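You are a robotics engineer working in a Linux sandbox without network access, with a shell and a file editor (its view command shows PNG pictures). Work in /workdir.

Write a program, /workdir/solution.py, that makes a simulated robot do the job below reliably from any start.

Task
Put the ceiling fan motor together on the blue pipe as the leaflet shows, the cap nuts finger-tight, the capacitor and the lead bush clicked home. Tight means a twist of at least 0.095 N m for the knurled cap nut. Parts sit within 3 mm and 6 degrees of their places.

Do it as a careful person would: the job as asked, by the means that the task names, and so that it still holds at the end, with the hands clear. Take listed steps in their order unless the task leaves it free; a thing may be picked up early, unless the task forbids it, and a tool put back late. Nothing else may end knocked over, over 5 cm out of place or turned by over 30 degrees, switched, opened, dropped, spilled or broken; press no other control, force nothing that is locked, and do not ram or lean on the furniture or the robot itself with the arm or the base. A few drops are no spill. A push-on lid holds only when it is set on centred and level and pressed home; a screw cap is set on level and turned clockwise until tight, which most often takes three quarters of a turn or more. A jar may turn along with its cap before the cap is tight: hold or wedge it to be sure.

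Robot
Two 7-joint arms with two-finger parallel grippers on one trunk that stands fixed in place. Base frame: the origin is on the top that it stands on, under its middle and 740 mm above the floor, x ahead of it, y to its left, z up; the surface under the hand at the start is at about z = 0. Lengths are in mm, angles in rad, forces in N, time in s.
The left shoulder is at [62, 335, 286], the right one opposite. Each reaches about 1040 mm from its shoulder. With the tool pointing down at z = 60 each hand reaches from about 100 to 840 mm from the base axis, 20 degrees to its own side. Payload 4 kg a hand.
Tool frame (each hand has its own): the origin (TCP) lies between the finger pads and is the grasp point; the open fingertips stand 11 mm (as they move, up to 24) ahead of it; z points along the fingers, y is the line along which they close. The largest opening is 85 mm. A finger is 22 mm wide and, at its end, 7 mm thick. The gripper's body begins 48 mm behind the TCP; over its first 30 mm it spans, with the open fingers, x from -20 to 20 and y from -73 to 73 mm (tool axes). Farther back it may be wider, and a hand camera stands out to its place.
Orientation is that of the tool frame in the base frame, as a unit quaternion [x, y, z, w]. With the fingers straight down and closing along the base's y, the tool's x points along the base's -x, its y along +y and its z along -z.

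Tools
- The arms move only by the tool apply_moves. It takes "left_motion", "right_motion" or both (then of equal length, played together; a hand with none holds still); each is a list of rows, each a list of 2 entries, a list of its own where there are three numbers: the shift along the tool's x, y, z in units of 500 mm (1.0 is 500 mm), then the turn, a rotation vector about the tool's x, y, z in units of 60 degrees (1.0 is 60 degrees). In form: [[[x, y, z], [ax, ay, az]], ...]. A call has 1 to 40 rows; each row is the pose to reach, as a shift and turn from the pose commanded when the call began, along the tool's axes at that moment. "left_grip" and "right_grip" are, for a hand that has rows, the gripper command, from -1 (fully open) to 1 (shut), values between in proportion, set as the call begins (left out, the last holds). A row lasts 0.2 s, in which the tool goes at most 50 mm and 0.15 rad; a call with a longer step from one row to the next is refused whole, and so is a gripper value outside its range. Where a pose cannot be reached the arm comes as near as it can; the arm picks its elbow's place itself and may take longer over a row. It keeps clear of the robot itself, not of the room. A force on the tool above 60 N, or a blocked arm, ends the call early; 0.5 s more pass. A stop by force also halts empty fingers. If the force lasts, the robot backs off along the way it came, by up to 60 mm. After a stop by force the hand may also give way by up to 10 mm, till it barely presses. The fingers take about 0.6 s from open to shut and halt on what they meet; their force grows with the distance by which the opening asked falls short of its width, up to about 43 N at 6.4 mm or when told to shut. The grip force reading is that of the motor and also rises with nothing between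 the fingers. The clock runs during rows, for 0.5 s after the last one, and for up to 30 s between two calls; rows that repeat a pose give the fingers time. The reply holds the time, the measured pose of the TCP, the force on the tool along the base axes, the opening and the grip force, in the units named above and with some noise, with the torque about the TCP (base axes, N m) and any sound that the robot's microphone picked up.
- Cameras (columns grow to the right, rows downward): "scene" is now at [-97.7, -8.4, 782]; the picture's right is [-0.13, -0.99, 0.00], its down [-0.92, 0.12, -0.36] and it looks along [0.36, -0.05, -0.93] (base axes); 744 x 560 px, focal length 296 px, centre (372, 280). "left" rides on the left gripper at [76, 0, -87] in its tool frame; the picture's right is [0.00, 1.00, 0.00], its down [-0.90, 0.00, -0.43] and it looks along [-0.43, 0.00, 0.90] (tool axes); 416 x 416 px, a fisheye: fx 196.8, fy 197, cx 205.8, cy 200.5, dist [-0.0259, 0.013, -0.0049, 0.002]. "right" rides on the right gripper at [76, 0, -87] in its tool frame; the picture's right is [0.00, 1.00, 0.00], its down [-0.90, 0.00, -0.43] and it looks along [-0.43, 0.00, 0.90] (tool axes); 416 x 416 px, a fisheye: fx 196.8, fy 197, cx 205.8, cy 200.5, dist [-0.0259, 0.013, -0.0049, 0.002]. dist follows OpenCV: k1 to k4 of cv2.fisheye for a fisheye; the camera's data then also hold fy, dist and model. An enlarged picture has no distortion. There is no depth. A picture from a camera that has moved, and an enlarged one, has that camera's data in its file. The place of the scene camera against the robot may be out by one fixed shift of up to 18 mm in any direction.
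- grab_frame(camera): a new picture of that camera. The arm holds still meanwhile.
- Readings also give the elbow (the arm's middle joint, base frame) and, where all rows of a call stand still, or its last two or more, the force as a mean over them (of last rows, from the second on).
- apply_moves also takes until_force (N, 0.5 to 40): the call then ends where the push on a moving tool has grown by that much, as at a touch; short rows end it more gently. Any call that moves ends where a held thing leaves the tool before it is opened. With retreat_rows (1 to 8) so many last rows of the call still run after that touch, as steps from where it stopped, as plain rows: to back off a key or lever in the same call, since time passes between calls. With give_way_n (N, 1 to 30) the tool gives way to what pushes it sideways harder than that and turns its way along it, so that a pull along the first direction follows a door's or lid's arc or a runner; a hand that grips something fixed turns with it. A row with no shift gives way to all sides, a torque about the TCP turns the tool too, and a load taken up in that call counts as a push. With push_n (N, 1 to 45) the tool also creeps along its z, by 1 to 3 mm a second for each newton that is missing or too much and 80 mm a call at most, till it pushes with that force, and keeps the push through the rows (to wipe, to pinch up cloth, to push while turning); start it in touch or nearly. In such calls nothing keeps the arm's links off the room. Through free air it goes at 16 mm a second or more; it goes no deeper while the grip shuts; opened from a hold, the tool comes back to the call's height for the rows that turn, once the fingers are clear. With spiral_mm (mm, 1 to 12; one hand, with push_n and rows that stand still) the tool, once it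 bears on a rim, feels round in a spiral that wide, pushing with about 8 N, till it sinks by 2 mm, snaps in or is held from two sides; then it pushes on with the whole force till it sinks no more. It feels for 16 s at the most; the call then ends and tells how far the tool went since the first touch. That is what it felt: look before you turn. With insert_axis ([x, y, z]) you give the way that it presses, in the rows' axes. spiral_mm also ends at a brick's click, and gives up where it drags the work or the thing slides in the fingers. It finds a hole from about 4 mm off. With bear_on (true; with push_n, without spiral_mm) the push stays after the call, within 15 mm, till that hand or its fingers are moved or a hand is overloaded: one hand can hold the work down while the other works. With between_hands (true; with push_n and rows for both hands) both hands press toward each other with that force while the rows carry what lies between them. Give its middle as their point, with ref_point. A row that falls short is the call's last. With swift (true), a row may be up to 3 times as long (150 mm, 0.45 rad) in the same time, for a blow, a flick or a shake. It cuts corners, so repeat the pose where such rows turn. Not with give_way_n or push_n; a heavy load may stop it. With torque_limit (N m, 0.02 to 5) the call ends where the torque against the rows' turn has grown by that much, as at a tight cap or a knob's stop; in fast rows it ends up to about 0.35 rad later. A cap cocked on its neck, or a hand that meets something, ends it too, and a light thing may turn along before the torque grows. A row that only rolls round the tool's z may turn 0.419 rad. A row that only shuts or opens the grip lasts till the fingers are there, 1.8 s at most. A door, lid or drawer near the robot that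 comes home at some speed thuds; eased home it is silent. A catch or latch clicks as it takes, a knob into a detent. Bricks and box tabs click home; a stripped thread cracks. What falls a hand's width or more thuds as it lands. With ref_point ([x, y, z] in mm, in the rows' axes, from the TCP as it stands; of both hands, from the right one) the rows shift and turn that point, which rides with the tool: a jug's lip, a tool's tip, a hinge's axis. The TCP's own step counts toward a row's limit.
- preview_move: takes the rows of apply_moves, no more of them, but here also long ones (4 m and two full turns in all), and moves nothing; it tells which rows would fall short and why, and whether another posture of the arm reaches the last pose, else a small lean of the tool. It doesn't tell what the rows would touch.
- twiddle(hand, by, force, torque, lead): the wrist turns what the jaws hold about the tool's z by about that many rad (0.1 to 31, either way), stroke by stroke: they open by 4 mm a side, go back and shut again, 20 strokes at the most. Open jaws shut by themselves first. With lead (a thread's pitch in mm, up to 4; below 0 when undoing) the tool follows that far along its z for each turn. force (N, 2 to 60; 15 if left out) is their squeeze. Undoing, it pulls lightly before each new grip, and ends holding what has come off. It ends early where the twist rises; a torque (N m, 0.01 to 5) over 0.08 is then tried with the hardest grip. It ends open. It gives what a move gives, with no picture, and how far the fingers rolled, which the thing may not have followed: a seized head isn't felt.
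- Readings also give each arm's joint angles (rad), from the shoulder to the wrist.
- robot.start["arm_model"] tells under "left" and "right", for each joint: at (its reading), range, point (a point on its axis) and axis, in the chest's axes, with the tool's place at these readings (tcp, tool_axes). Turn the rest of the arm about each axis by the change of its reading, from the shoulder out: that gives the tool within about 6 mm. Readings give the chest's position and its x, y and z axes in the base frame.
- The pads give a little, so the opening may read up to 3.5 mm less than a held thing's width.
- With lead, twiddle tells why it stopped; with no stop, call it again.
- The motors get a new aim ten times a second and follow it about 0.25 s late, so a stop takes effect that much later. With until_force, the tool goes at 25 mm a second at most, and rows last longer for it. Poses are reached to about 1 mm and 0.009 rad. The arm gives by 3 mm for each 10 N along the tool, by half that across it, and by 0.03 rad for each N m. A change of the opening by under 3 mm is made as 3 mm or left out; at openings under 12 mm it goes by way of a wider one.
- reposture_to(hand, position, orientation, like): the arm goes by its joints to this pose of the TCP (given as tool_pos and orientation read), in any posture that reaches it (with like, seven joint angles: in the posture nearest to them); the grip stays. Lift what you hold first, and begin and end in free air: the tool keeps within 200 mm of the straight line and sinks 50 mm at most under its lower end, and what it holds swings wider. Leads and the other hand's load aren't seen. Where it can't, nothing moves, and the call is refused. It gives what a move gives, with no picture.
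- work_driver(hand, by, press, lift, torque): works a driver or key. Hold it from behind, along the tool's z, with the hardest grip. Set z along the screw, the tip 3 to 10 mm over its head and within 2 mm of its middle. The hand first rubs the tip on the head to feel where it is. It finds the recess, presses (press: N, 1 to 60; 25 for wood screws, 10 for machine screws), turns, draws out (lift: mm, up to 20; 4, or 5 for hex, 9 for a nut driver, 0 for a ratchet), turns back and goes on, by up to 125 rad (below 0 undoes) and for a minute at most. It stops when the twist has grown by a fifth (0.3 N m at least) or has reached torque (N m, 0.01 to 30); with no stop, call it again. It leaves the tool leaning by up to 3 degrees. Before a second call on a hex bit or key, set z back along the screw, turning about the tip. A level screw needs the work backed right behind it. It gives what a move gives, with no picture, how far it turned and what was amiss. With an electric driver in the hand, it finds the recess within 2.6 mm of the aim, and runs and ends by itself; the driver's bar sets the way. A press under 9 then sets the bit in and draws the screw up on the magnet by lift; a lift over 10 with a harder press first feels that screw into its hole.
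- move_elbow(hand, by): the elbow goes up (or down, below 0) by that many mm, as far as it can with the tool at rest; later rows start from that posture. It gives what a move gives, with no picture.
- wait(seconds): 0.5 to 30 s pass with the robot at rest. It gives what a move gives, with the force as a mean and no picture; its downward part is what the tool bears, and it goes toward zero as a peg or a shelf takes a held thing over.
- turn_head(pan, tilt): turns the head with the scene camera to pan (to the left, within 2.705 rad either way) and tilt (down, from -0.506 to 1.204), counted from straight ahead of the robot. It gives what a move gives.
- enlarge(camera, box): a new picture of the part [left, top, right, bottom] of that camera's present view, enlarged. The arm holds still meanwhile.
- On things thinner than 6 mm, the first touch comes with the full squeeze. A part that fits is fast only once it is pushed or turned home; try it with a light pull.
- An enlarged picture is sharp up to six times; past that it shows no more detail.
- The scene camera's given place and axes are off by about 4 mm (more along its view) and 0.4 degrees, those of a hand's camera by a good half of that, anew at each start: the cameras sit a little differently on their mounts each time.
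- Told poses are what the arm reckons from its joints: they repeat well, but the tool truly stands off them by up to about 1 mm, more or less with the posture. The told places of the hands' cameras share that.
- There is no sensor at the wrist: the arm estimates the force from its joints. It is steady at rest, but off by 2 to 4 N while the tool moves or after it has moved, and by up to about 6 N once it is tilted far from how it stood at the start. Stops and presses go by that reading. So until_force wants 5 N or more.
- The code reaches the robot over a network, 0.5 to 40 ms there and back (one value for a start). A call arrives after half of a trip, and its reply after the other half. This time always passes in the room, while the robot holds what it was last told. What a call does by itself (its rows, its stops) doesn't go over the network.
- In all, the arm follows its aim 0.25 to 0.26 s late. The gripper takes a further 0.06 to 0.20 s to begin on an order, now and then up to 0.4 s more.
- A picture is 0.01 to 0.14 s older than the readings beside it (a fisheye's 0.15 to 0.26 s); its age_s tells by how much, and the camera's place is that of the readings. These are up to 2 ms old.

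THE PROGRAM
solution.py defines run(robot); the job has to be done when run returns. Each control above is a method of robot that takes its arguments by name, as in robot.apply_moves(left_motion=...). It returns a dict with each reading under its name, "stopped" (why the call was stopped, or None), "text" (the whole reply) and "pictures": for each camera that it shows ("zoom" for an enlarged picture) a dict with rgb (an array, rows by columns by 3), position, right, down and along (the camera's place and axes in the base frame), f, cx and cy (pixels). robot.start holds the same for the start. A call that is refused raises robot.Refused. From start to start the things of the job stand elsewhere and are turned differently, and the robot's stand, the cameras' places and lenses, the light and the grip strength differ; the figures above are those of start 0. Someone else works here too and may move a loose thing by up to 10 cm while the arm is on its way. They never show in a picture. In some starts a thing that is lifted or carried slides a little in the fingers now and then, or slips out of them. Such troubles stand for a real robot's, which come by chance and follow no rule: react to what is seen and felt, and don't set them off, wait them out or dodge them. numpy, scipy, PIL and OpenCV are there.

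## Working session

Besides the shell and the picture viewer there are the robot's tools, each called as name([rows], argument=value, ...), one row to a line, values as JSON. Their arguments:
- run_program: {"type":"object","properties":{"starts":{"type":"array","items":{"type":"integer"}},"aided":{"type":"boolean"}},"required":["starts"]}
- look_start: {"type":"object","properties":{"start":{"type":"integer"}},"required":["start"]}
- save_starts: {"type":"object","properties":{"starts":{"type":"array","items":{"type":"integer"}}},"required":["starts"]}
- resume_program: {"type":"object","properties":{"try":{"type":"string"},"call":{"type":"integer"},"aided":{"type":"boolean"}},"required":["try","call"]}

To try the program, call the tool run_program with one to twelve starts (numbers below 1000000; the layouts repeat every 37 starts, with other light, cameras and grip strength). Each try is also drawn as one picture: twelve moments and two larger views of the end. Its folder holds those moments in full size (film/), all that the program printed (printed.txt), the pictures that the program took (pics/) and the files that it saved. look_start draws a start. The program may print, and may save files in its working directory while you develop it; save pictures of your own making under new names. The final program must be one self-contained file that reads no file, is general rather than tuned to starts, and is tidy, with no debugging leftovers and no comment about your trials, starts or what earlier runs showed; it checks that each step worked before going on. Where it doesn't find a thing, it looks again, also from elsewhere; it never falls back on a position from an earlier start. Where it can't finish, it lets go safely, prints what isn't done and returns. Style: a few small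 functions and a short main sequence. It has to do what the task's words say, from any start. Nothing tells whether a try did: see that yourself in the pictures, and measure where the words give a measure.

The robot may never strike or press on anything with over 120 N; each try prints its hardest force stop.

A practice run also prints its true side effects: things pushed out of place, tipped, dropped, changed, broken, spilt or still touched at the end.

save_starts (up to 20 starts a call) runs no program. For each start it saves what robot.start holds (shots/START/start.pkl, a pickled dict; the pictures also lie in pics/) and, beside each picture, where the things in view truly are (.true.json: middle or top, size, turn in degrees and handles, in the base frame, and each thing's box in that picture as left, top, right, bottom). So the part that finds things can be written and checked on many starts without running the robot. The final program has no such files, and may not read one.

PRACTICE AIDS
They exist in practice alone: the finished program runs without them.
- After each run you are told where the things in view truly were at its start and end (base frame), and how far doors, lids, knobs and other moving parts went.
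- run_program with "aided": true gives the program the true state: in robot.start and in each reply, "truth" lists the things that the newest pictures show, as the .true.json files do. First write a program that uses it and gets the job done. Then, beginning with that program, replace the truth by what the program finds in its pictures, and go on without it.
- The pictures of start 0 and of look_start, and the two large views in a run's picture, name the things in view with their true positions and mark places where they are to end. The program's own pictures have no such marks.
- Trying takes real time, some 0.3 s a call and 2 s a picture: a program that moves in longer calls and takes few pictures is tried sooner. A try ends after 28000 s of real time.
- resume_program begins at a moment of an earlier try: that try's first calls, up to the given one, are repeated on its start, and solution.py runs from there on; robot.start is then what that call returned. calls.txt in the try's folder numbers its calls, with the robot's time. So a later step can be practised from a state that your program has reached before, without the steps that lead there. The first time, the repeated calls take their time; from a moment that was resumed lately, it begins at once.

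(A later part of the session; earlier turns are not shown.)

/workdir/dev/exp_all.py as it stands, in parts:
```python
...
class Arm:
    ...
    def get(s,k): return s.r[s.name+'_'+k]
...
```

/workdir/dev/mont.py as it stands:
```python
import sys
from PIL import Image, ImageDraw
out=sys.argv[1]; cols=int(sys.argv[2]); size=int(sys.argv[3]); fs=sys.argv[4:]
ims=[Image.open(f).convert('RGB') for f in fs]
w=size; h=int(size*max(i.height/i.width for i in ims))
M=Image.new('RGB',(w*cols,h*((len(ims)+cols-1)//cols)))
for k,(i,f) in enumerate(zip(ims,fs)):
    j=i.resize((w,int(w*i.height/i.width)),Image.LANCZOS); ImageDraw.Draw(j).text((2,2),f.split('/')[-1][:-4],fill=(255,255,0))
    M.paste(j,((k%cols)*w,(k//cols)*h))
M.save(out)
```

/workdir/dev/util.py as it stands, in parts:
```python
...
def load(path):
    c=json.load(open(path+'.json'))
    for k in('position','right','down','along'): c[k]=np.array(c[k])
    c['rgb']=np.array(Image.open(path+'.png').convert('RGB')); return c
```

```bash
cd /workdir && sed -n '/^def park/,$p' solution.py; cat runs/010_start18/printed.txt | cut -c1-260 | tail -80; tail -30 runs/009_start18/calls.txt | cut -c1-160
```

```text
def park(a):
    sg=np.sign(a.shoulder[1]); jump(a,[330,330*sg,300],frame(0)); jump(a,[550,330*sg,620],frame(0,1.3)); a.log('park')
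def sample(cam,uv):
    uv=(uv-0.5).astype(np.float32)
    return cv2.remap(cam['rgb'].astype(np.float32),uv[...,0],uv[...,1],cv2.INTER_LINEAR,borderValue=(np.nan,)*3)
def plan(cam,c,half,res):
    g=np.arange(-half,half+res/2,res)
    P=np.asarray(c,float)+np.stack([*np.meshgrid(g,g,indexing='ij'),np.zeros((len(g),len(g)))],-1)
    return sample(cam,project(cam,P))
def circle(c,r,axis=UP,n=90):
    u=np.cross(axis,[0.13,0.99,0.05]); u/=np.linalg.norm(u); v=np.cross(axis,u)
    a=np.arange(n)*2*np.pi/n; d=np.cos(a)[:,None]*u+np.sin(a)[:,None]*v
    return c+r*d,np.cross(d,axis)*0+d,np.cross(axis,d)
def corrected(cam,e):
    A=np.array([cam['right'],cam['down'],cam['along']]); B=Rot.from_rotvec(e[3:]).as_matrix()@A
    return dict(cam,position=cam['position']+A.T@e[:3],right=B[0],down=B[1],along=B[2])
def find_edges(cam,P,D,T,reach,pol=None):
    uv=project(cam,P); t=project(cam,P+T*0.1)-uv; n=np.stack([t[:,1],-t[:,0]],1); n/=np.linalg.norm(n,axis=1,keepdims=True)
    o=((project(cam,P+D*0.1)-uv)*n).sum(1); n*=np.sign(o)[:,None]
    s=np.arange(-reach-3,reach+3.1,0.5)
    tt=np.stack([-n[:,1],n[:,0]],1)
    prof=np.mean([sample(cam,uv[:,None]+n[:,None]*s[None,:,None]+k*tt[:,None]) for k in(-1,0,1)],0)
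    g=gaussian_filter1d(prof,2,axis=1,order=1,mode='nearest')
    sc=np.linalg.norm(g,axis=2) if pol is None else -(g@np.array(pol,float))
    sc=np.nan_to_num(sc); i=6+np.argmax(sc[:,6:-6],1); k=np.arange(len(i))
    a,b,c=sc[k,i-1],sc[k,i],sc[k,i+1]
    ok=(b>=a)&(b>=c)&(b>0.7)
    off=s[i]+0.5*np.clip(0.5*(a-c)/np.minimum(a-2*b+c,-1e-6),-1,1)
    return uv+n*off[:,None],n,ok*1.0
def fit(model,x0,prior,reaches):
    x=np.array(x0,float); x0=x.copy(); prior=np.array(prior,float)
    for reach in reaches:
        E=[find_edges(cam,P,D,T,reach,pol) for cam,P,D,T,pol in model(x)]
        def res(x): return np.concatenate([((project(m[0],m[1])-e)*n).sum(1) for m,(e,n,ok) in zip(model(x),E)])
        ok=np.concatenate([e[2] for e in E]); r=res(x)
        J=np.stack([(res(x+np.eye(len(x))[i]*prior[i]*1e-3)-r)/1e-3 for i in range(len(x))],1)
        d=np.zeros(len(x))
        for s in np.geomspace(max(reach/2,0.5),0.4,6):
            w=ok/(1+((r+J@d)/s)**2)**2/0.5**2
            d=np.linalg.solve(J.T@(w[:,None]*J)+np.eye(len(x)),-J.T@(w*r)-(x-x0)/prior)
        x+=d*prior
    r=res(x); good=(ok>0)&(abs(r)<1)
    i=np.cumsum([0]+[len(e[2]) for e in E])
    return x,[(good[a:b].mean(),np.sqrt(np.mean(r[a:b][good[a:b]]**2)) if good[a:b].any() else 0) for a,b in zip(i,i[1:])]

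def lower(a,C,x,z0,z1,tag,force=6):
    p=C-a.R@x[:3]
    a.move([p[0],p[1],a.p[2]]); a.move(p+UP*z0,hold=1); short(a,' above'); a.move(p+UP*z1,step=2,until_force=force)
    print(tag,'foot at',a.pose()[0][2]-x[2]); short(a,' down')
RINGS['housing2']=[(83,33,(1,-1,0)),(66,33,(0,.5,.5)),(14.7,52,(-.5,-.5,0)),(3.5,113,K)]
def calibrate2(a,H):
    az=a.azimuth(H); V=[]
    jump(a,[H[0],H[1],215],frame(az)); a.move(a.p,gap=0,hold=3); a.move([H[0],H[1],195]); a.move([H[0],H[1],175],step=2,until_force=6); z=a.pose()[0][2]-24.2-113; print('z',z)
    a.move([H[0],H[1],215],gap=85)
    for tw,off,zz in((-2.36,0,215),(-.79,-60,215),(.79,0,215),(2.36,0,215)):
        R=frame(az+tw); jump(a,np.array([H[0],H[1],zz])+R[:,0]*off,R); V.append(a.zoom(np.array([H[0],H[1],83]),92))
    def model(x): return sum([rings(corrected(v,x[:6]),'housing2',np.array([x[6],x[7],z])) for v in V],[])
    x,q=fit(model,[0]*6+[*H[:2]],[2,2,2,.005,.005,.005,2,2],[10,8,5,3,2,2])
    a.err=x[:6]; print('cal',x[:3],x[3:6]*1e3,x[6:],np.mean(q,0)); return np.array([x[6],x[7],0])
def holes(v,c,yaw,axis=UP,ks=range(4),r=3.6,z=3,pol=(-1,1,0)):
    Q=Rot.from_rotvec(arc(UP*np.sign(axis[2]),axis)).as_matrix()
    return [(v,*circle(c+axis*z+Q@rz(yaw+k*np.pi/2)@[75.5,0,0],r,axis,24),pol) for k in ks]

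def run(robot):
    L,R=Arm(robot,'left'),Arm(robot,'right')
    R.move([*R.p[:2],230]); park(R)
    a=L; jump(a,[330,330,300],frame(0))
    H=calibrate2(a,[385,95,0]); az=a.azimuth(H)
    v=see(a,H+[0,0,83],92)
    x,q=fit(lambda x:holes(v,H+[0,0,83],x[0],r=2,z=14.6,pol=W),[np.pi/4],[.02],[4,3,2]); syaw=x[0]; print('studs',np.degrees(x),q)
    c=np.array([440,299,0.]); jump(a,c+[0,0,215],frame(np.radians(-5))); v=see(a,c,95)
    x,q=fit(lambda x:rings(v,'cover',np.array([x[0],x[1],0]))+holes(v,np.array([x[0],x[1],0]),x[2]),[440,299,np.radians(40)],[2,2,.02],[6,4,3,2,2]); print('cover',x,np.degrees(x[2]),np.array(q).ravel())
    c=np.array([x[0],x[1],0]); cyaw=x[2]
    a.move(c+[0,0,60],frame(cyaw-np.pi/4),gap=62); a.move(c+[0,0,25],step=2,until_force=6); print('tips at',a.pose()[0][2]-tip(62))
    a.move(a.p+[0,0,1.5+tip(44)-tip(62)]); a.move(a.p,gap=0,hold=3); short(a,'cover'); z=a.pose()[0][2]
    a.move([*a.p[:2],220]); a.move(a.p,hold=2); short(a,'lifted')
    jump(a,H+[0,0,220],frame(syaw-np.pi/4))
    v=in_tool(a,[20,0,z],85); in_tool(a,[0,0,z-24],22)
    def model(x):
        ax=Rot.from_rotvec([x[4],x[3],0]).apply(-UP)
        return rings(v,'cover',x[:3],ax)+holes(v,x[:3],x[5],ax,(0,3),pol=None)
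    x,q=fit(model,[0,0,z,0,0,np.pi/4],[1,1,1,.02,.01,.02],[8,5,3,2,2]); print('held cover',x[:3],np.degrees(x[3:]),z,np.array(q).ravel())
    lower(a,H,x,150,75,'cover',8)
    a.move(a.p,gap=60,hold=3); a.move(H+[0,0,215],gap=85); see(a,H+[0,0,90],92)
    a.move(a.p,gap=0,hold=3)
    for off,tag,zz in((76,'cover flange',125),(45,'cover dome',125)):
        P=H+a.R[:,0]*off; a.move(P+[0,0,215]); a.move(P+[0,0,zz]); a.move(P+[0,0,100],step=2,until_force=6); print(tag,a.pose()[0][2]-24.2); a.move(P+[0,0,215])
    park(L)
    a=R; jump(a,[330,-330,300],frame(0))
    a.err=pickle.loads(bytes.fromhex(CAL))[0]; a.err[1:3]+=1.3*np.array([.43,.9]); H=np.array([384.88,94.99,0]); az=a.azimuth(H)
    for k,(w,n) in enumerate((([227,277,15],[254,58,0]),([235,316,15],[210,91,0]))):
        z=pick(a,'washer',w,14,-2,np.radians(79))
        ang=np.pi/4*(5,3)[k]; S=H+rz(ang)@[75.5,0,0]
        jump(a,S+[0,0,215],frame(ang-(np.pi/2,0)[k])); a.move(S+[0,0,165],hold=1); x=held(a,'washer',z)
        v=see(a,S+[0,0,97],20); s,q=fit(lambda s:[(v,*circle(np.array([s[0],s[1],97.5]),2,n=32),W)],S[:2],[1,1],[8,5,3,2]); print('stud',s,S,q); S[:2]=s
        lower(a,S,x,101,80,'washer'); in_tool(a,[0,0,20],20); a.move(a.p,gap=24,hold=3); a.move(S+[0,0,165]); see(a,S+[0,0,90],20)
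        z=pick(a,'nut',n,14,2,az)
        jump(a,S+[0,0,215],frame(ang-(np.pi/2,0)[k])); a.move(S+[0,0,165],hold=1); in_tool(a,[0,0,z-7],22)
        lower(a,S,np.array([0,0,z]),101,80,'nut'); in_tool(a,[0,0,20],20)
        for i in range(3):
            a.r=robot.twiddle(hand='right',by=25,force=15,torque=0.15,lead=0.8); a.p,a.R=a.pose(); a.log('twiddle'); print(a.r['text'].split('head pan')[1].split('\n')[1:],a.get('ft_torque'))
            if 'twist' in a.r['text']: break
        in_tool(a,[0,0,20],20); a.move(S+[0,0,165],gap=30); see(a,S+[0,0,95],20)
    a.move([*a.p[:2],215]); note(robot.grab_frame(camera='right'))
CAL='8004950f010000000000008c166e756d70792e5f636f72652e6d756c74696172726179948c0c5f7265636f6e7374727563749493948c056e756d7079948c076e6461727261799493944b0085944301629487945294284b014b06859468038c0564747970659493948c02663894898887945294284b038c013c944e4e4e4affffffff4affffffff4b00749462894330262f0b916d39cbbf8c703a5ae9f9f23fbad3ab714867f0bf6c911e66536a56bfaaf1d49915fc5dbf10f9f9a911ab7d3f94749462680268054b008594680787945294284b014b038594680f894318e2cddf0c080e78404d221c408cbf574000000000000000009474946268008c067363616c6172949394680f43080000000000506440948694529487942e'
park right t 195.4 p [ 550.1 -329.4  620. ] err [0.1 0.6 0. ] [ 0.  0. -0.] q [ 0.02 -0.3   0.02  1.82  0.03  0.32 -0.03] elb [-61.9, -338.1, 688.9] F [-2.8, 0.6, -3.0] gap 60.1 
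z 49.5
cal [-0.06  0.87  3.19] [-1.37 -0.99 12.24] [384.24  95.05] [0.78 0.4 ]
studs [45.6] [(np.float64(0.20833333333333334), np.float64(0.24795224341247263)), (np.float64(1.0), np.float64(0.36463937053993917)), (np.float64(1.0), np.float64(0.5763099116415678)), (np.float64(0.875), np.float64(0.5171485888391901))]
cover [439.97 298.64   0.71] 40.73237010799255 [1.   0.36 0.4  0.59 1.   0.26 0.96 0.44 1.   0.32 0.96 0.5 ]
tips at 11.090837489557746
cover [440.1 298.6  34.1] cmd [439.97 298.64  34.52] F [-0.8, 2.6, 0.7] gap 45.0 30.5
lifted [439.5 299.  219.3] cmd [439.97 298.64 220.  ] F [-0.7, -0.4, -4.4] gap 45.0 30.9
held cover [-1.08  0.4  32.73] [ 0.02  0.09 45.02] 34.1 [0.82 0.13 0.02 0.66 0.96 0.23 0.79 0.28]
 above [385.6  95.5 182.6] cmd [385.32  95.46 182.73] F [-1.9, 0.5, -2.6] gap 45.0 30.6
cover foot at 84.37132136247803
 down [384.8  95.3 117.1] cmd [385.32  95.46 117.1 ] F [-1.9, -0.5, -3.0] gap 45.0 30.4
cover flange 86.6
cover dome 93.8
park left t 283.3 p [550.  330.  620.4] err [0.  0.  0.4] [ 0.  0. -0.] q [ 0.   -0.3   0.01  1.82 -0.01  0.32  0.02] elb [-62.1, 335.8, 689.0] F [-3.6, -0.7, -1.7] gap 0.0 
 meas washer [227.44 276.93  15.02] [0.26 0.82 0.74 0.34]
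 meas washer [226.79 276.34  15.39] [0.5  0.43 0.58 0.41]
grasp washer [226.7 276.4  37.3] cmd [226.79 276.34  37.58] F [-1.6, -0.2, -0.7] gap 14.3 31.0
 held washer [ 0.88 -0.23 20.13 -0.05] nominal z 21.91 [0.34 0.53 0.44 0.28]
stud [331.12  41.03] [331.49  41.6    0.  ] [(np.float64(0.59375), np.float64(0.07245775695409623))]
 above [331.8  40.3 120.7] cmd [331.9   40.57 121.13] F [-1.5, 0.9, 0.1] gap 14.3 31.0
washer foot at 90.87208411476799
 down [332.2  40.8 111. ] cmd [331.9   40.57 111.  ] F [-1.7, -0.1, 1.6] gap 14.3 30.9
 meas nut [253.22  56.27  -0.31] [1.   0.34]
 meas nut [252.39  55.61  -0.05] [1.   0.08]
grasp nut [252.7  55.7  26.4] cmd [252.39  55.61  26.15] F [-1.0, 1.7, -1.4] gap 13.3 30.8
 above [330.8  40.7 126.9] cmd [331.12  41.03 127.45] F [-0.4, -1.3, 0.5] gap 13.3 31.0
nut foot at 97.35281203621608
 down [331.4  41.  123.8] cmd [331.12  41.03 123.8 ] F [-4.1, -1.3, 1.0] gap 13.3 30.8
twiddle right t 398.2 p [331.4  41.5 119.9] err [0. 0. 0.] [0. 0. 0.] q [ 1.52  0.71  0.91  1.77 -0.65  0.99 -3.05] elb [82.9, -54.0, 602.8] F [-0.4, 1.1, -0.3] gap 20.8 
['fingers rolled: 17.628', 'strokes: 6'] [-0.01, -0.12, 0.01]
twiddle right t 467.9 p [331.4  41.5 117.6] err [0. 0. 0.] [0. 0. 0.] q [ 1.51  0.72  0.91  1.76 -0.66  1.   -3.06] elb [84.0, -50.1, 598.9] F [-1.7, 0.6, -1.2] gap 20.1 
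['fingers rolled: 15.708', 'strokes: 6'] [-0.06, -0.35, -0.02]
twiddle right t 515.1 p [332.1  41.5 117.1] err [0. 0. 0.] [0. 0. 0.] q [ 1.    0.57  0.08  1.74 -0.04  0.83 -0.75] elb [189.1, -141.0, 639.0] F [-1.8, -0.7, 0.7] gap 20.1 the twist at the wrist rose to the torque asked for
['fingers rolled: 6.51', 'strokes: 5', 'stopped: the twist at the wrist rose to the torque asked for'] [0.15, -0.31, 0.06]
 meas washer [235.06 315.89  15.02] [0.27 0.81 0.72 0.33]
 meas washer [234.69 316.07  15.52] [0.72 0.43 0.69 0.44]
grasp washer [234.7 316.   37.6] cmd [234.69 316.07  37.71] F [-1.1, -0.9, 0.1] gap 14.3 31.5
 held washer [ 1.19 -0.2  20.17 -0.04] nominal z 22.08 [0.31 0.32 0.48 0.27]
stud [332.05 147.42] [331.49 148.38   0.  ] [(np.float64(0.71875), np.float64(0.08855564168859435))]
 above [333.  146.6 120.6] cmd [333.04 146.72 121.17] F [-1.2, -0.5, -0.2] gap 14.3 30.7
washer foot at 90.7342849589169
 down [332.4 147.3 110.9] cmd [333.04 146.72 110.9 ] F [-0.6, 1.0, 0.4] gap 14.3 30.5
 meas nut [209.39  89.35  -0.33] [1.  0.3]
 meas nut [208.61  88.65   0.2 ] [1.   0.12]
grasp nut [208.5  88.7  26.7] cmd [208.61  88.65  26.4 ] F [-1.5, -1.2, 0.5] gap 12.7 30.4
 above [332.3 147.6 127.7] cmd [332.05 147.42 127.5 ] F [-1.2, 0.5, -3.3] gap 12.7 30.8
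nut foot at 95.70081334593296
 down [332.6 147.3 122.2] cmd [332.05 147.42 122.2 ] F [-1.0, 2.0, -0.6] gap 12.4 31.1
twiddle right t 626.2 p [331.4 148.2 119.3] err [0. 0. 0.] [0. 0. 0.] q [ 1.43  0.81  0.69  1.43 -0.54  1.09 -3.  ] elb [109.0, -28.0, 573.9] F [-0.8, -0.2, 0.0] gap 20.1 
['fingers rolled: 17.279', 'strokes: 6'] [0.17, -0.13, 0.04]
twiddle right t 695.4 p [331.4 148.5 117.8] err [0. 0. 0.] [0. 0. 0.] q [ 1.41  0.8   0.65  1.41 -0.5   1.09 -3.04] elb [115.0, -29.1, 575.0] F [-0.7, -1.8, -1.3] gap 20.1 
['fingers rolled: 15.708', 'strokes: 6'] [0.45, -0.16, 0.07]
twiddle right t 733.1 p [331.  148.6 116.9] err [0. 0. 0.] [0. 0. 0.] q [ 1.11  0.74  0.08  1.4  -0.05  0.99 -1.19] elb [192.2, -78.9, 596.9] F [0.7, 0.8, -2.4] gap 20.1 the twist at the wrist rose to the torque asked for
['fingers rolled: 4.974', 'strokes: 4', 'stopped: the twist at the wrist rose to the torque asked for'] [0.02, 0.13, 0.04]
91 145.7 s enlarge
92 146.5 s apply_moves
93 147.6 s apply_moves
94 156.2 s apply_moves
95 157.3 s apply_moves
96 157.4 s enlarge
97 158.9 s apply_moves
98 160.0 s apply_moves
99 160.1 s enlarge
100 160.8 s apply_moves
101 162.8 s reposture_to
102 164.1 s apply_moves
103 164.2 s enlarge
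104 165.7 s apply_moves
105 165.8 s enlarge
106 166.5 s apply_moves
107 167.7 s apply_moves
108 169.2 s apply_moves
109 170.7 s apply_moves
110 172.7 s reposture_to
111 172.7 s enlarge
112 172.8 s enlarge
113 173.5 s apply_moves
114 174.7 s apply_moves
115 183.4 s apply_moves
116 183.4 s enlarge
117 184.9 s apply_moves
118 186.1 s apply_moves
119 186.1 s enlarge
120 186.2 s grab_frame
```

```bash
cd /workdir && sed -n '/^def park/,$p' dev/exp_all.py | head -90; cat runs/009_start18/printed.txt | cut -c1-220 | head -90; ls start0/pics shots/0 shots/0/pics
```

```text
def park(a):
    sg=np.sign(a.shoulder[1]); jump(a,[330,330*sg,300],frame(0)); jump(a,[550,330*sg,620],frame(0,1.3)); a.log('park')
def sample(cam,uv):
    uv=(uv-0.5).astype(np.float32)
    return cv2.remap(cam['rgb'].astype(np.float32),uv[...,0],uv[...,1],cv2.INTER_LINEAR,borderValue=(np.nan,)*3)
def plan(cam,c,half,res):
    g=np.arange(-half,half+res/2,res)
    P=np.asarray(c,float)+np.stack([*np.meshgrid(g,g,indexing='ij'),np.zeros((len(g),len(g)))],-1)
    return sample(cam,project(cam,P))
def circle(c,r,axis=UP,n=90):
    u=np.cross(axis,[0.13,0.99,0.05]); u/=np.linalg.norm(u); v=np.cross(axis,u)
    a=np.arange(n)*2*np.pi/n; d=np.cos(a)[:,None]*u+np.sin(a)[:,None]*v
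    return c+r*d,np.cross(d,axis)*0+d,np.cross(axis,d)
def corrected(cam,e):
    A=np.array([cam['right'],cam['down'],cam['along']]); B=Rot.from_rotvec(e[3:]).as_matrix()@A
    return dict(cam,position=cam['position']+A.T@e[:3],right=B[0],down=B[1],along=B[2])
def find_edges(cam,P,D,T,reach,pol=None):
    uv=project(cam,P); t=project(cam,P+T*0.1)-uv; n=np.stack([t[:,1],-t[:,0]],1); n/=np.linalg.norm(n,axis=1,keepdims=True)
    o=((project(cam,P+D*0.1)-uv)*n).sum(1); n*=np.sign(o)[:,None]
    s=np.arange(-reach-3,reach+3.1,0.5)
    tt=np.stack([-n[:,1],n[:,0]],1)
    prof=np.mean([sample(cam,uv[:,None]+n[:,None]*s[None,:,None]+k*tt[:,None]) for k in(-1,0,1)],0)
    g=gaussian_filter1d(prof,2,axis=1,order=1,mode='nearest')
    sc=np.linalg.norm(g,axis=2) if pol is None else -(g@np.array(pol,float))
    sc=np.nan_to_num(sc); i=6+np.argmax(sc[:,6:-6],1); k=np.arange(len(i))
    a,b,c=sc[k,i-1],sc[k,i],sc[k,i+1]
    ok=(b>=a)&(b>=c)&(b>0.7)
    off=s[i]+0.5*np.clip(0.5*(a-c)/np.minimum(a-2*b+c,-1e-6),-1,1)
    return uv+n*off[:,None],n,ok*1.0
def fit(model,x0,prior,reaches):
    x=np.array(x0,float); x0=x.copy(); prior=np.array(prior,float)
    for reach in reaches:
        E=[find_edges(cam,P,D,T,reach,pol) for cam,P,D,T,pol in model(x)]
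        def res(x): return np.concatenate([((project(m[0],m[1])-e)*n).sum(1) for m,(e,n,ok) in zip(model(x),E)])
        ok=np.concatenate([e[2] for e in E]); r=res(x)
        J=np.stack([(res(x+np.eye(len(x))[i]*prior[i]*1e-3)-r)/1e-3 for i in range(len(x))],1)
        d=np.zeros(len(x))
        for s in np.geomspace(max(reach/2,0.5),0.4,6):
            w=ok/(1+((r+J@d)/s)**2)**2/0.5**2
            d=np.linalg.solve(J.T@(w[:,None]*J)+np.eye(len(x)),-J.T@(w*r)-(x-x0)/prior)
        x+=d*prior
    r=res(x); good=(ok>0)&(abs(r)<1)
    i=np.cumsum([0]+[len(e[2]) for e in E])
    return x,[(good[a:b].mean(),np.sqrt(np.mean(r[a:b][good[a:b]]**2)) if good[a:b].any() else 0) for a,b in zip(i,i[1:])]

def lower(a,C,x,z0,z1,tag,force=6):
    p=C-a.R@x[:3]
    a.move([p[0],p[1],a.p[2]]); a.move(p+UP*z0,hold=1); short(a,' above'); a.move(p+UP*z1,step=2,until_force=force)
    print(tag,'foot at',a.pose()[0][2]-x[2]); short(a,' down')
RINGS['housing2']=[(83,33,(1,-1,0)),(66,33,(0,.5,.5)),(14.7,52,(-.5,-.5,0)),(3.5,113,K)]
def calibrate2(a,H):
    az=a.azimuth(H); V=[]
    jump(a,[H[0],H[1],215],frame(az)); a.move(a.p,gap=0,hold=3); a.move([H[0],H[1],195]); a.move([H[0],H[1],175],step=2,until_force=6); z=a.pose()[0][2]-24.2-113; print('z',z)
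    a.move([H[0],H[1],215],gap=85)
    for tw,off,zz in((-2.36,0,215),(-.79,-60,215),(.79,0,215),(2.36,0,215)):
        R=frame(az+tw); jump(a,np.array([H[0],H[1],zz])+R[:,0]*off,R); V.append(a.zoom(np.array([H[0],H[1],83]),92))
    def model(x): return sum([rings(corrected(v,x[:6]),'housing2',np.array([x[6],x[7],z])) for v in V],[])
    x,q=fit(model,[0]*6+[*H[:2]],[2,2,2,.005,.005,.005,2,2],[10,8,5,3,2,2])
    a.err=x[:6]; print('cal',x[:3],x[3:6]*1e3,x[6:],np.mean(q,0)); return np.array([x[6],x[7],0])
def holes(v,c,yaw,axis=UP,ks=range(4),r=3.6,z=3,pol=(-1,1,0)):
    Q=Rot.from_rotvec(arc(UP*np.sign(axis[2]),axis)).as_matrix()
    return [(v,*circle(c+axis*z+Q@rz(yaw+k*np.pi/2)@[75.5,0,0],r,axis,24),pol) for k in ks]
park left t 11.5 p [550.4 330.4 620. ] err [0.4 0.4 0. ] [-0.  0. -0.] q [ 0.01 -0.3   0.01  1.82 -0.01  0.32  0.01] elb [-62.0, 335.8, 688.0] F [-1.6, -1.1, -0.8] gap 85.2 
park right t 23.1 p [ 549.7 -329.9  620.5] err [-0.3  0.1  0.5] [-0. -0. -0.] q [ 0.   -0.3   0.    1.82 -0.    0.32  0.01] elb [-62.9, -336.1, 688.1] F [-1.6, 1.2, -1.0] gap 85.2 
    >> ["stopped in row 10 (right hand): the force on the tool changed by as much as was asked; the commanded pose now lies on the row's line, as far along as the tool got"]
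floor 43.5
    >> ["stopped in row 6 (right hand): the force on the tool changed by as much as was asked; the commanded pose now lies on the row's line, as far along as the tool got"]
seat rim 49.7
    >> ["stopped in row 7 (right hand): the force on the tool changed by as much as was asked; the commanded pose now lies on the row's line, as far along as the tool got"]
flange 82.5
cal [-0.21  1.19 -1.03] [-1.37 -1.83  7.24] [384.88  94.99] [0.97 0.16]
 meas black [ 394.26 -361.35    0.87] [1.   0.2  1.   0.24]
 meas black [ 394.67 -361.09    1.3 ] [1.   0.09 1.   0.05]
grasp black [ 394.9 -361.4   28.5] cmd [ 394.67 -361.09   28.63] F [-0.9, 1.1, 0.5] gap 31.3 30.7
 held black [ 0.86  0.29 26.47 -0.  ] nominal z 27.20 [1.   0.31 1.   0.18]
 meas housing [385.55  94.99  51.01] [0.82 0.17 0.87 0.16 1.   0.1 ]
 above [383.9  94.3  84.3] cmd [384.13  94.49  84.47] F [-1.8, 0.3, -1.0] gap 31.3 30.7
    >> ["stopped in row 9 (right hand): the force on the tool changed by as much as was asked; the commanded pose now lies on the row's line, as far along as the tool got"]
black foot at 47.0286393634715
 down [384.9  94.8  73.5] cmd [384.13  94.49  73.5 ] F [-1.3, -0.3, 1.9] gap 31.3 30.2
 meas black [384.3   94.55  45.12] [1.   0.24 1.   0.13]
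    >> ["stopped in row 7 (right hand): the force on the tool changed by as much as was asked; the commanded pose now lies on the row's line, as far along as the tool got"]
black top 53.7
 meas shaft [ 302.41 -295.25  117.94] [0.52 0.44]
stator [ 302.7 -295.1  109.8] cmd [ 302.41 -295.25  110.  ] F [1.3, 0.6, -0.7] gap 12.1 30.9
lifted [ 302.2 -295.5  229.8] cmd [ 302.41 -295.25  230.  ] F [-0.6, 0.3, -10.2] gap 11.5 30.7
 above [384.7  94.6 179.4] cmd [384.88  94.99 179.8 ] F [-0.8, 1.8, -9.9] gap 11.5 30.6
    >> ["stopped in row 16 (right hand): the force on the tool changed by as much as was asked; the commanded pose now lies on the row's line, as far along as the tool got"]
stator foot at 45.3
 down [385.4  95.2 155.1] cmd [384.88  94.99 155.1 ] F [-1.6, 1.0, -7.3] gap 11.5 30.9
    >> ["stopped in row 7 (right hand): the force on the tool changed by as much as was asked; the commanded pose now lies on the row's line, as far along as the tool got"]
shaft top 162.5
 meas shaft [384.46  95.36 162.42] [0.5  0.45]
 meas spacer [279.86 -14.94   0.76] [1.   0.22 1.   0.09]
 meas spacer [279.33 -14.88   1.6 ] [1.   0.12 0.97 0.06]
grasp spacer [279.9 -14.8  27.7] cmd [279.33 -14.88  27.6 ] F [-1.6, 0.5, 0.0] gap 22.0 30.9
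 held spacer [ 0.72  0.28 26.11  0.  ] nominal z 26.10 [0.8  0.23 1.   0.21]
 meas shaft [384.68  95.46 162.42] [0.53 0.46]
 above [384.4  95.2 193.1] cmd [384.01  95.06 192.61] F [-1.4, -0.8, -0.9] gap 22.0 30.8
    >> ["stopped in row 3 (right hand): the force on the tool changed by as much as was asked; the commanded pose now lies on the row's line, as far along as the tool got"]
spacer foot at 88.18585652807275
 down [384.8  95.4 114.3] cmd [384.01  95.06 114.3 ] F [1.5, 0.0, 1.2] gap 22.0 30.9
 meas spacer [384.85  95.13  82.81] [0.74 0.16 0.64 0.2 ]
 meas blue [ 495.58 -131.57    0.85] [1.   0.18 1.   0.22]
 meas blue [ 495.54 -131.11    1.66] [1.  0.1 1.  0.1]
grasp blue [ 495.7 -131.3   26.7] cmd [ 495.54 -131.11   26.7 ] F [-1.9, 0.5, 0.0] gap 34.7 30.3
 held blue [ 1.69  0.31 24.84 -0.  ] nominal z 25.04 [1.   0.35 1.   0.2 ]
 meas shaft [384.23  94.99 162.41] [0.57 0.46]
 above [382.7  93.5 191. ] cmd [382.97  93.84 191.34] F [-1.9, -0.2, 0.8] gap 34.7 31.1
    >> ["stopped in row 40 (right hand): the force on the tool changed by as much as was asked; the commanded pose now lies on the row's line, as far along as the tool got"]
blue foot at 92.05897403366026
 down [383.7  94.7 116.9] cmd [382.97  93.84 116.9 ] F [-0.8, 0.3, 0.2] gap 34.7 31.1
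 meas blue [384.78  95.43  92.75] [0.78 0.21 0.84 0.21]
shots/0:
pics
start.pkl

shots/0/pics:
000_left.json
000_left.png
000_left.true.json
000_right.json
000_right.png
000_right.true.json
000_scene.json
000_scene.png
000_scene.true.json

start0/pics:
000_left.json
000_left.png
000_right.json
000_right.png
000_scene.json
000_scene.png
```

View /workdir/start0/pics/000_scene.png

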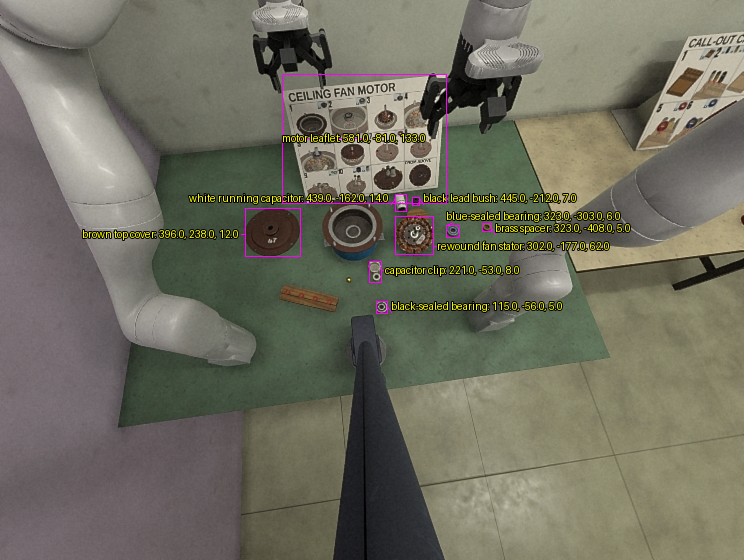

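```bash
cd /workdir && ls runs/004_start0/pics | grep png | tr '\n' ' '; echo; ls runs/006_start2 runs/006_start2/pics | tr '\n' ' '; echo; python3 -c "
import json
t=json.load(open('shots/0/pics/000_scene.true.json'))
for x in (t if isinstance(t,list) else t.get('things',t)): print(x)
"
```

```text
000_left.png 000_right.png 000_scene.png 005_zoom.png 007_zoom.png 009_zoom.png 011_zoom.png 014_zoom.png 016_zoom.png 019_zoom.png 022_zoom.png 025_zoom.png 028_zoom.png 030_zoom.png 032_zoom.png 034_zoom.png 037_zoom.png 039_zoom.png 041_zoom.png 043_zoom.png 046_zoom.png 049_zoom.png 
runs/006_start2: calls.txt data.pkl film film.png pics printed.txt solution.py  runs/006_start2/pics: 000_left.json 000_left.png 000_right.json 000_right.png 000_scene.json 000_scene.png 005_scene.json 005_scene.png 006_zoom.json 006_zoom.png 007_zoom.json 007_zoom.png 008_zoom.json 008_zoom.png 009_zoom.json 009_zoom.png 010_zoom.json 010_zoom.png 011_zoom.json 011_zoom.png 012_left.json 012_left.png 013_right.json 013_right.png 015_zoom.json 015_zoom.png 018_zoom.json 018_zoom.png 020_zoom.json 020_zoom.png 023_zoom.json 023_zoom.png 025_zoom.json 025_zoom.png 028_zoom.json 028_zoom.png 033_zoom.json 033_zoom.png 035_zoom.json 035_zoom.png 038_zoom.json 038_zoom.png 040_zoom.json 040_zoom.png 043_zoom.json 043_zoom.png 045_zoom.json 045_zoom.png 
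{'name': 'black-sealed bearing', 'centre': [115.0, -56.0, 5.0], 'size': [32.0, 32.0, 10.0], 'yaw': -91.0, 'tilt': 0, 'foot_top_z': [0.0, 10.0], 'box': [376, 301, 387, 313]}
{'name': 'rewound fan stator', 'centre': [302.0, -177.0, 62.0], 'size': [110.0, 110.0, 118.0], 'yaw': -136.0, 'tilt': 19, 'foot_top_z': [-19.0, 142.0], 'box': [395, 216, 433, 254]}
{'name': 'brass spacer', 'centre': [323.0, -408.0, 5.0], 'size': [22.0, 22.0, 9.0], 'yaw': 39.0, 'tilt': 0, 'foot_top_z': [0.0, 9.0], 'box': [482, 223, 491, 231]}
{'name': 'blue-sealed bearing', 'centre': [323.0, -303.0, 6.0], 'size': [35.0, 35.0, 11.0], 'yaw': 82.0, 'tilt': 0, 'foot_top_z': [0.0, 11.0], 'box': [446, 225, 459, 237]}
{'name': 'brown top cover', 'centre': [396.0, 238.0, 12.0], 'size': [166.0, 166.0, 24.0], 'yaw': -87.0, 'tilt': 0, 'foot_top_z': [0.0, 24.0], 'box': [245, 208, 300, 256]}
{'name': 'red fibre washer', 'centre': [189.0, 195.0, 17.0], 'size': [14.0, 14.0, 3.0], 'yaw': -111.0, 'tilt': 0, 'foot_top_z': [15.0, 18.0]}
{'name': 'red fibre washer', 'centre': [175.0, 157.0, 17.0], 'size': [14.0, 14.0, 3.0], 'yaw': -111.0, 'tilt': 0, 'foot_top_z': [15.0, 18.0]}
{'name': 'red fibre washer', 'centre': [161.0, 120.0, 17.0], 'size': [14.0, 14.0, 3.0], 'yaw': -111.0, 'tilt': 0, 'foot_top_z': [15.0, 18.0]}
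{'name': 'red fibre washer', 'centre': [146.0, 83.0, 17.0], 'size': [14.0, 14.0, 3.0], 'yaw': -111.0, 'tilt': 0, 'foot_top_z': [15.0, 18.0]}
{'name': 'capacitor clip', 'centre': [221.0, -53.0, 8.0], 'size': [59.0, 32.0, 16.0], 'yaw': 3.0, 'tilt': 0, 'foot_top_z': [0.0, 16.0], 'box': [369, 261, 381, 282]}
{'name': 'knurled cap nut', 'centre': [148.0, 417.0, 8.0], 'size': [14.0, 14.0, 15.0], 'yaw': -70.0, 'tilt': 0, 'foot_top_z': [0.0, 15.0]}
{'name': 'knurled cap nut', 'centre': [207.0, 24.0, 8.0], 'size': [14.0, 14.0, 15.0], 'yaw': 130.0, 'tilt': 0, 'foot_top_z': [0.0, 15.0]}
{'name': 'knurled cap nut', 'centre': [210.0, -107.0, 8.0], 'size': [14.0, 14.0, 15.0], 'yaw': 166.0, 'tilt': 0, 'foot_top_z': [0.0, 15.0]}
{'name': 'white running capacitor', 'centre': [439.0, -162.0, 14.0], 'size': [27.0, 27.0, 48.0], 'yaw': 95.0, 'tilt': 90, 'foot_top_z': [0.0, 27.0], 'box': [395, 194, 406, 211]}
{'name': 'black lead bush', 'centre': [445.0, -212.0, 7.0], 'size': [20.0, 20.0, 14.0], 'yaw': -7.0, 'tilt': 0, 'foot_top_z': [0.0, 14.0], 'box': [412, 197, 419, 205]}
{'name': 'motor leaflet', 'centre': [581.0, -81.0, 133.0], 'size': [420.0, 193.0, 265.0], 'yaw': -89.0, 'tilt': 0, 'foot_top_z': [0.0, 265.0], 'box': [282, 74, 446, 203]}
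```

```bash
cd /workdir && python3 dev/mont.py /tmp/m.png 5 330 runs/004_start0/pics/0*_zoom.png
```

```text
(no output)
```

View /tmp/m.png

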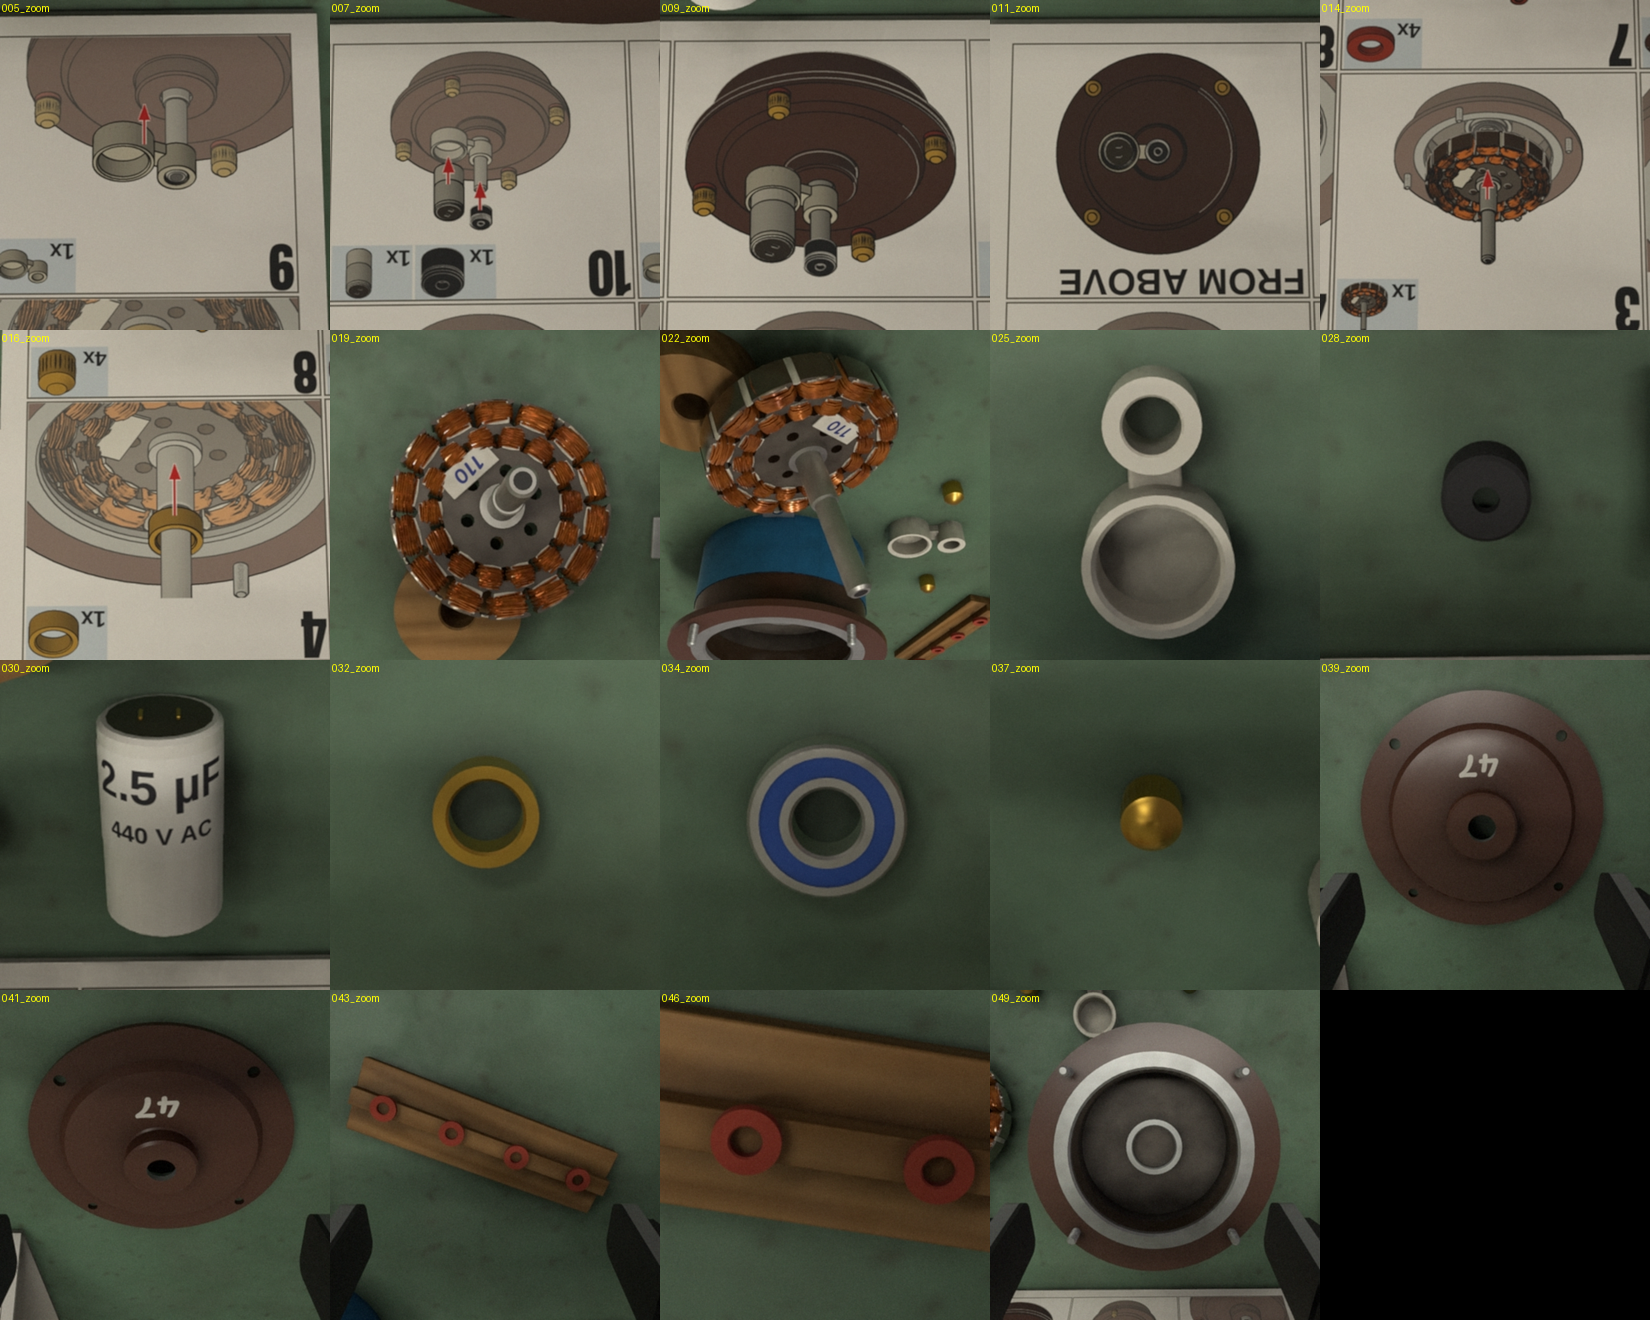

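```bash
cd /workdir && python3 - <<'E'
import json,glob
for s in range(20):
    d={}
    for f in glob.glob(f'shots/{s}/pics/*.true.json'):
        t=json.load(open(f))
        for x in (t if isinstance(t,list) else t.get('things',t)): d[(x['name'],tuple(x['centre']))]=x
    print(s,'; '.join(f"{k[0].split()[-1][:5] if 'bearing' not in k[0] else k[0][:4]} {int(k[1][0])},{int(k[1][1])}"+(f" y{int(v['yaw'])}" if any(w in k[0] for w in('clip','capac','stator','leaf')) else '')+(f" t{v['tilt']}" if 'stator' in k[0] else '') for k,v in sorted(d.items())))
E
```

```text
0 bush 445,-212; blac 115,-56; blue 323,-303; space 323,-408; cover 396,238; clip 221,-53 y3; nut 148,417; nut 207,24; nut 210,-107; leafl 581,-81 y-89; washe 146,83; washe 161,120; washe 175,157; washe 189,195; stato 302,-177 y-136 t19; capac 439,-162 y95
1 bush 502,-31; blac 523,-357; blue 274,98; space 196,-40; cover 443,362; clip 153,-120 y15; nut 199,133; nut 224,34; nut 242,432; nut 350,-4; washe 300,386; washe 301,346; washe 302,266; washe 302,306; stato 364,-159 y-2 t15; capac 526,-98 y-22
2 bush 508,189; blac 235,165; blue 514,8; cover 470,454; clip 185,32 y59; nut 287,287; nut 309,243; nut 386,283; washe 338,376; washe 338,416; washe 339,456; washe 339,496; stato 357,-85 y10 t22; housi 385,145; rest 338,436; capac 199,-60 y-18
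3 bush 205,-85; blac 436,-275; blue 238,76; space 531,-316; cover 448,196; clip 330,-146 y-76; nut 132,275; nut 273,-31; nut 300,100; nut 456,340; washe 228,292; washe 243,254; washe 258,217; washe 273,180; stato 230,-294 y-148 t0; capac 391,-363 y-113
4 bush 520,73; blac 234,-118; blue 552,-274; space 422,-230; cover 444,270; clip 224,-229 y-159; nut 148,-39; nut 191,224; nut 244,392; stato 194,88 y-112 t0; rest 425,-155 y-90 t0; housi 385,45; rest 252,282; capac 523,3 y123
5 bush 166,-150; blue 410,55; space 454,-107; cover 391,358; clip 366,-170 y-64; nut 51,213; nut 199,246; nut 243,43; nut 349,486; washe 220,435; washe 226,395; washe 232,356; washe 239,316; stato 248,-60 y60 t0; rest 355,-81 y-86 t0; capac 117,45 y96
6 bush 180,-122; blac 190,-225; blue 90,-39; space 213,-462; cover 484,265; clip 420,-361 y-178; nut 220,-56; nut 225,230; nut 243,-99; nut 280,-175; washe 157,61; washe 167,99; washe 177,138; washe 186,177; stato 192,-329 y160 t0; capac 473,-133 y-122
7 bush 71,196; blac 499,-5; blue 436,-371; space 430,-234; cover 470,342; clip 600,-222 y-149; nut 159,353; nut 261,-36; nut 285,79; nut 310,198; washe 253,293; washe 264,332; washe 274,371; washe 284,409; stato 300,-204 y-160 t0; capac 522,-193 y87
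8 bush 302,-299; blac 246,-275; blue 247,17; cover 421,328; clip 468,-332 y151; nut 162,46; nut 440,465; leafl 625,167 y-90; washe 228,191; washe 228,231; washe 228,271; washe 228,311; stato 250,-110 y-131 t0; rest 375,-105 y-90 t0; housi 335,95; capac 394,-244 y-133
9 bush 326,4; blac 531,94; blue 336,-197; cover 442,387; clip 205,-74 y94; nut 194,247; nut 240,442; nut 247,120; washe 275,362; washe 286,323; washe 297,285; washe 307,246; stato 484,-75 y-20 t23; rest 423,-92 y-82 t0; housi 385,95; capac 124,-23 y53
10 bush 141,-112; blac 120,2; space 450,-42; cover 506,428; clip 559,-275 y-100; nut 274,114; nut 280,33; nut 316,348; leafl 664,96 y-92; stato 311,-213 y-29 t0; rest 371,-129 y-88 t0; housi 385,95; rest 320,236; capac 507,-171 y114
11 bush 350,-276; blac 221,141; blue 528,-367; space 485,-65; cover 463,241; clip 288,-130 y-33; nut 131,237; nut 181,226; nut 241,-13; washe 288,126; washe 303,205; stato 198,-249 y-104 t0; rest 425,-205 y-90 t0; housi 385,-5; rest 300,185; capac 430,-446 y140
12 bush 221,-27; blac 377,-234; blue 501,-158; space 428,-268; cover 463,288; clip 321,-94 y-86; nut 298,430; nut 345,377; washe 194,364; washe 206,326; washe 219,288; washe 231,249; stato 202,124 y70 t6; rest 425,-105 y-90 t0; housi 385,95; capac 644,-190 y1
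13 bush 51,-249; blac 227,-29; blue 156,18; space 356,-182; cover 342,289; clip 474,-242 y-167; nut -50,382; nut 112,390; nut 183,87; nut 333,455; washe 172,407; washe 179,368; washe 187,328; washe 194,289; stato 186,-146 y-147 t0; capac 248,-270 y-164
14 bush 204,65; blac 373,-35; blue 205,9; space 201,-350; cover 402,318; clip 130,-227 y-44; nut 154,182; nut 279,-7; nut 349,482; nut 437,94; washe 260,270; washe 260,310; washe 260,350; washe 260,390; stato 173,-86 y-70 t0; capac 457,-119 y-153
15 bush 196,76; blac 388,138; blue 244,-74; space 526,-257; cover 395,265; clip 521,-360 y148; nut 197,39; nut 264,451; nut 502,246; washe 199,193; washe 208,232; washe 217,271; washe 225,310; stato 387,-129 y-24 t17; housi 335,45; capac 326,-307 y177
16 bush 512,143; blac 282,-161; blue 417,-55; space 475,8; cover 774,-103; clip 561,-154 y0; leafl 545,-329 y180; stato 288,145 y132 t0; rest 345,-75 y180 t0; housi 545,-35; capac 144,-64 y164
17 bush 359,-188; blac 226,173; blue 488,-157; space 447,13; cover 413,298; clip 342,-293 y-19; nut 98,515; nut 150,105; nut 185,444; nut 199,531; washe 231,368; washe 238,328; washe 245,289; washe 251,249; stato 149,-159 y-59 t0; capac 277,-131 y83
18 bush 519,100; blac 394,-361; blue 495,-131; space 280,-15; cover 440,299; clip 402,-273 y-11; nut 202,218; nut 210,91; nut 254,58; nut 350,437; washe 227,277; washe 235,316; washe 242,356; washe 250,395; stato 303,-295 y-53 t0; capac 145,-31 y-111
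19 bush 491,16; blac 194,-110; blue 163,8; space 520,-273; cover 446,191; clip 273,-84 y3; nut 302,368; nut 315,337; nut 334,265; washe 286,200; washe 297,161; washe 307,122; washe 318,84; stato 421,-232 y71 t16; housi 385,-5; capac 529,-119 y-175
```

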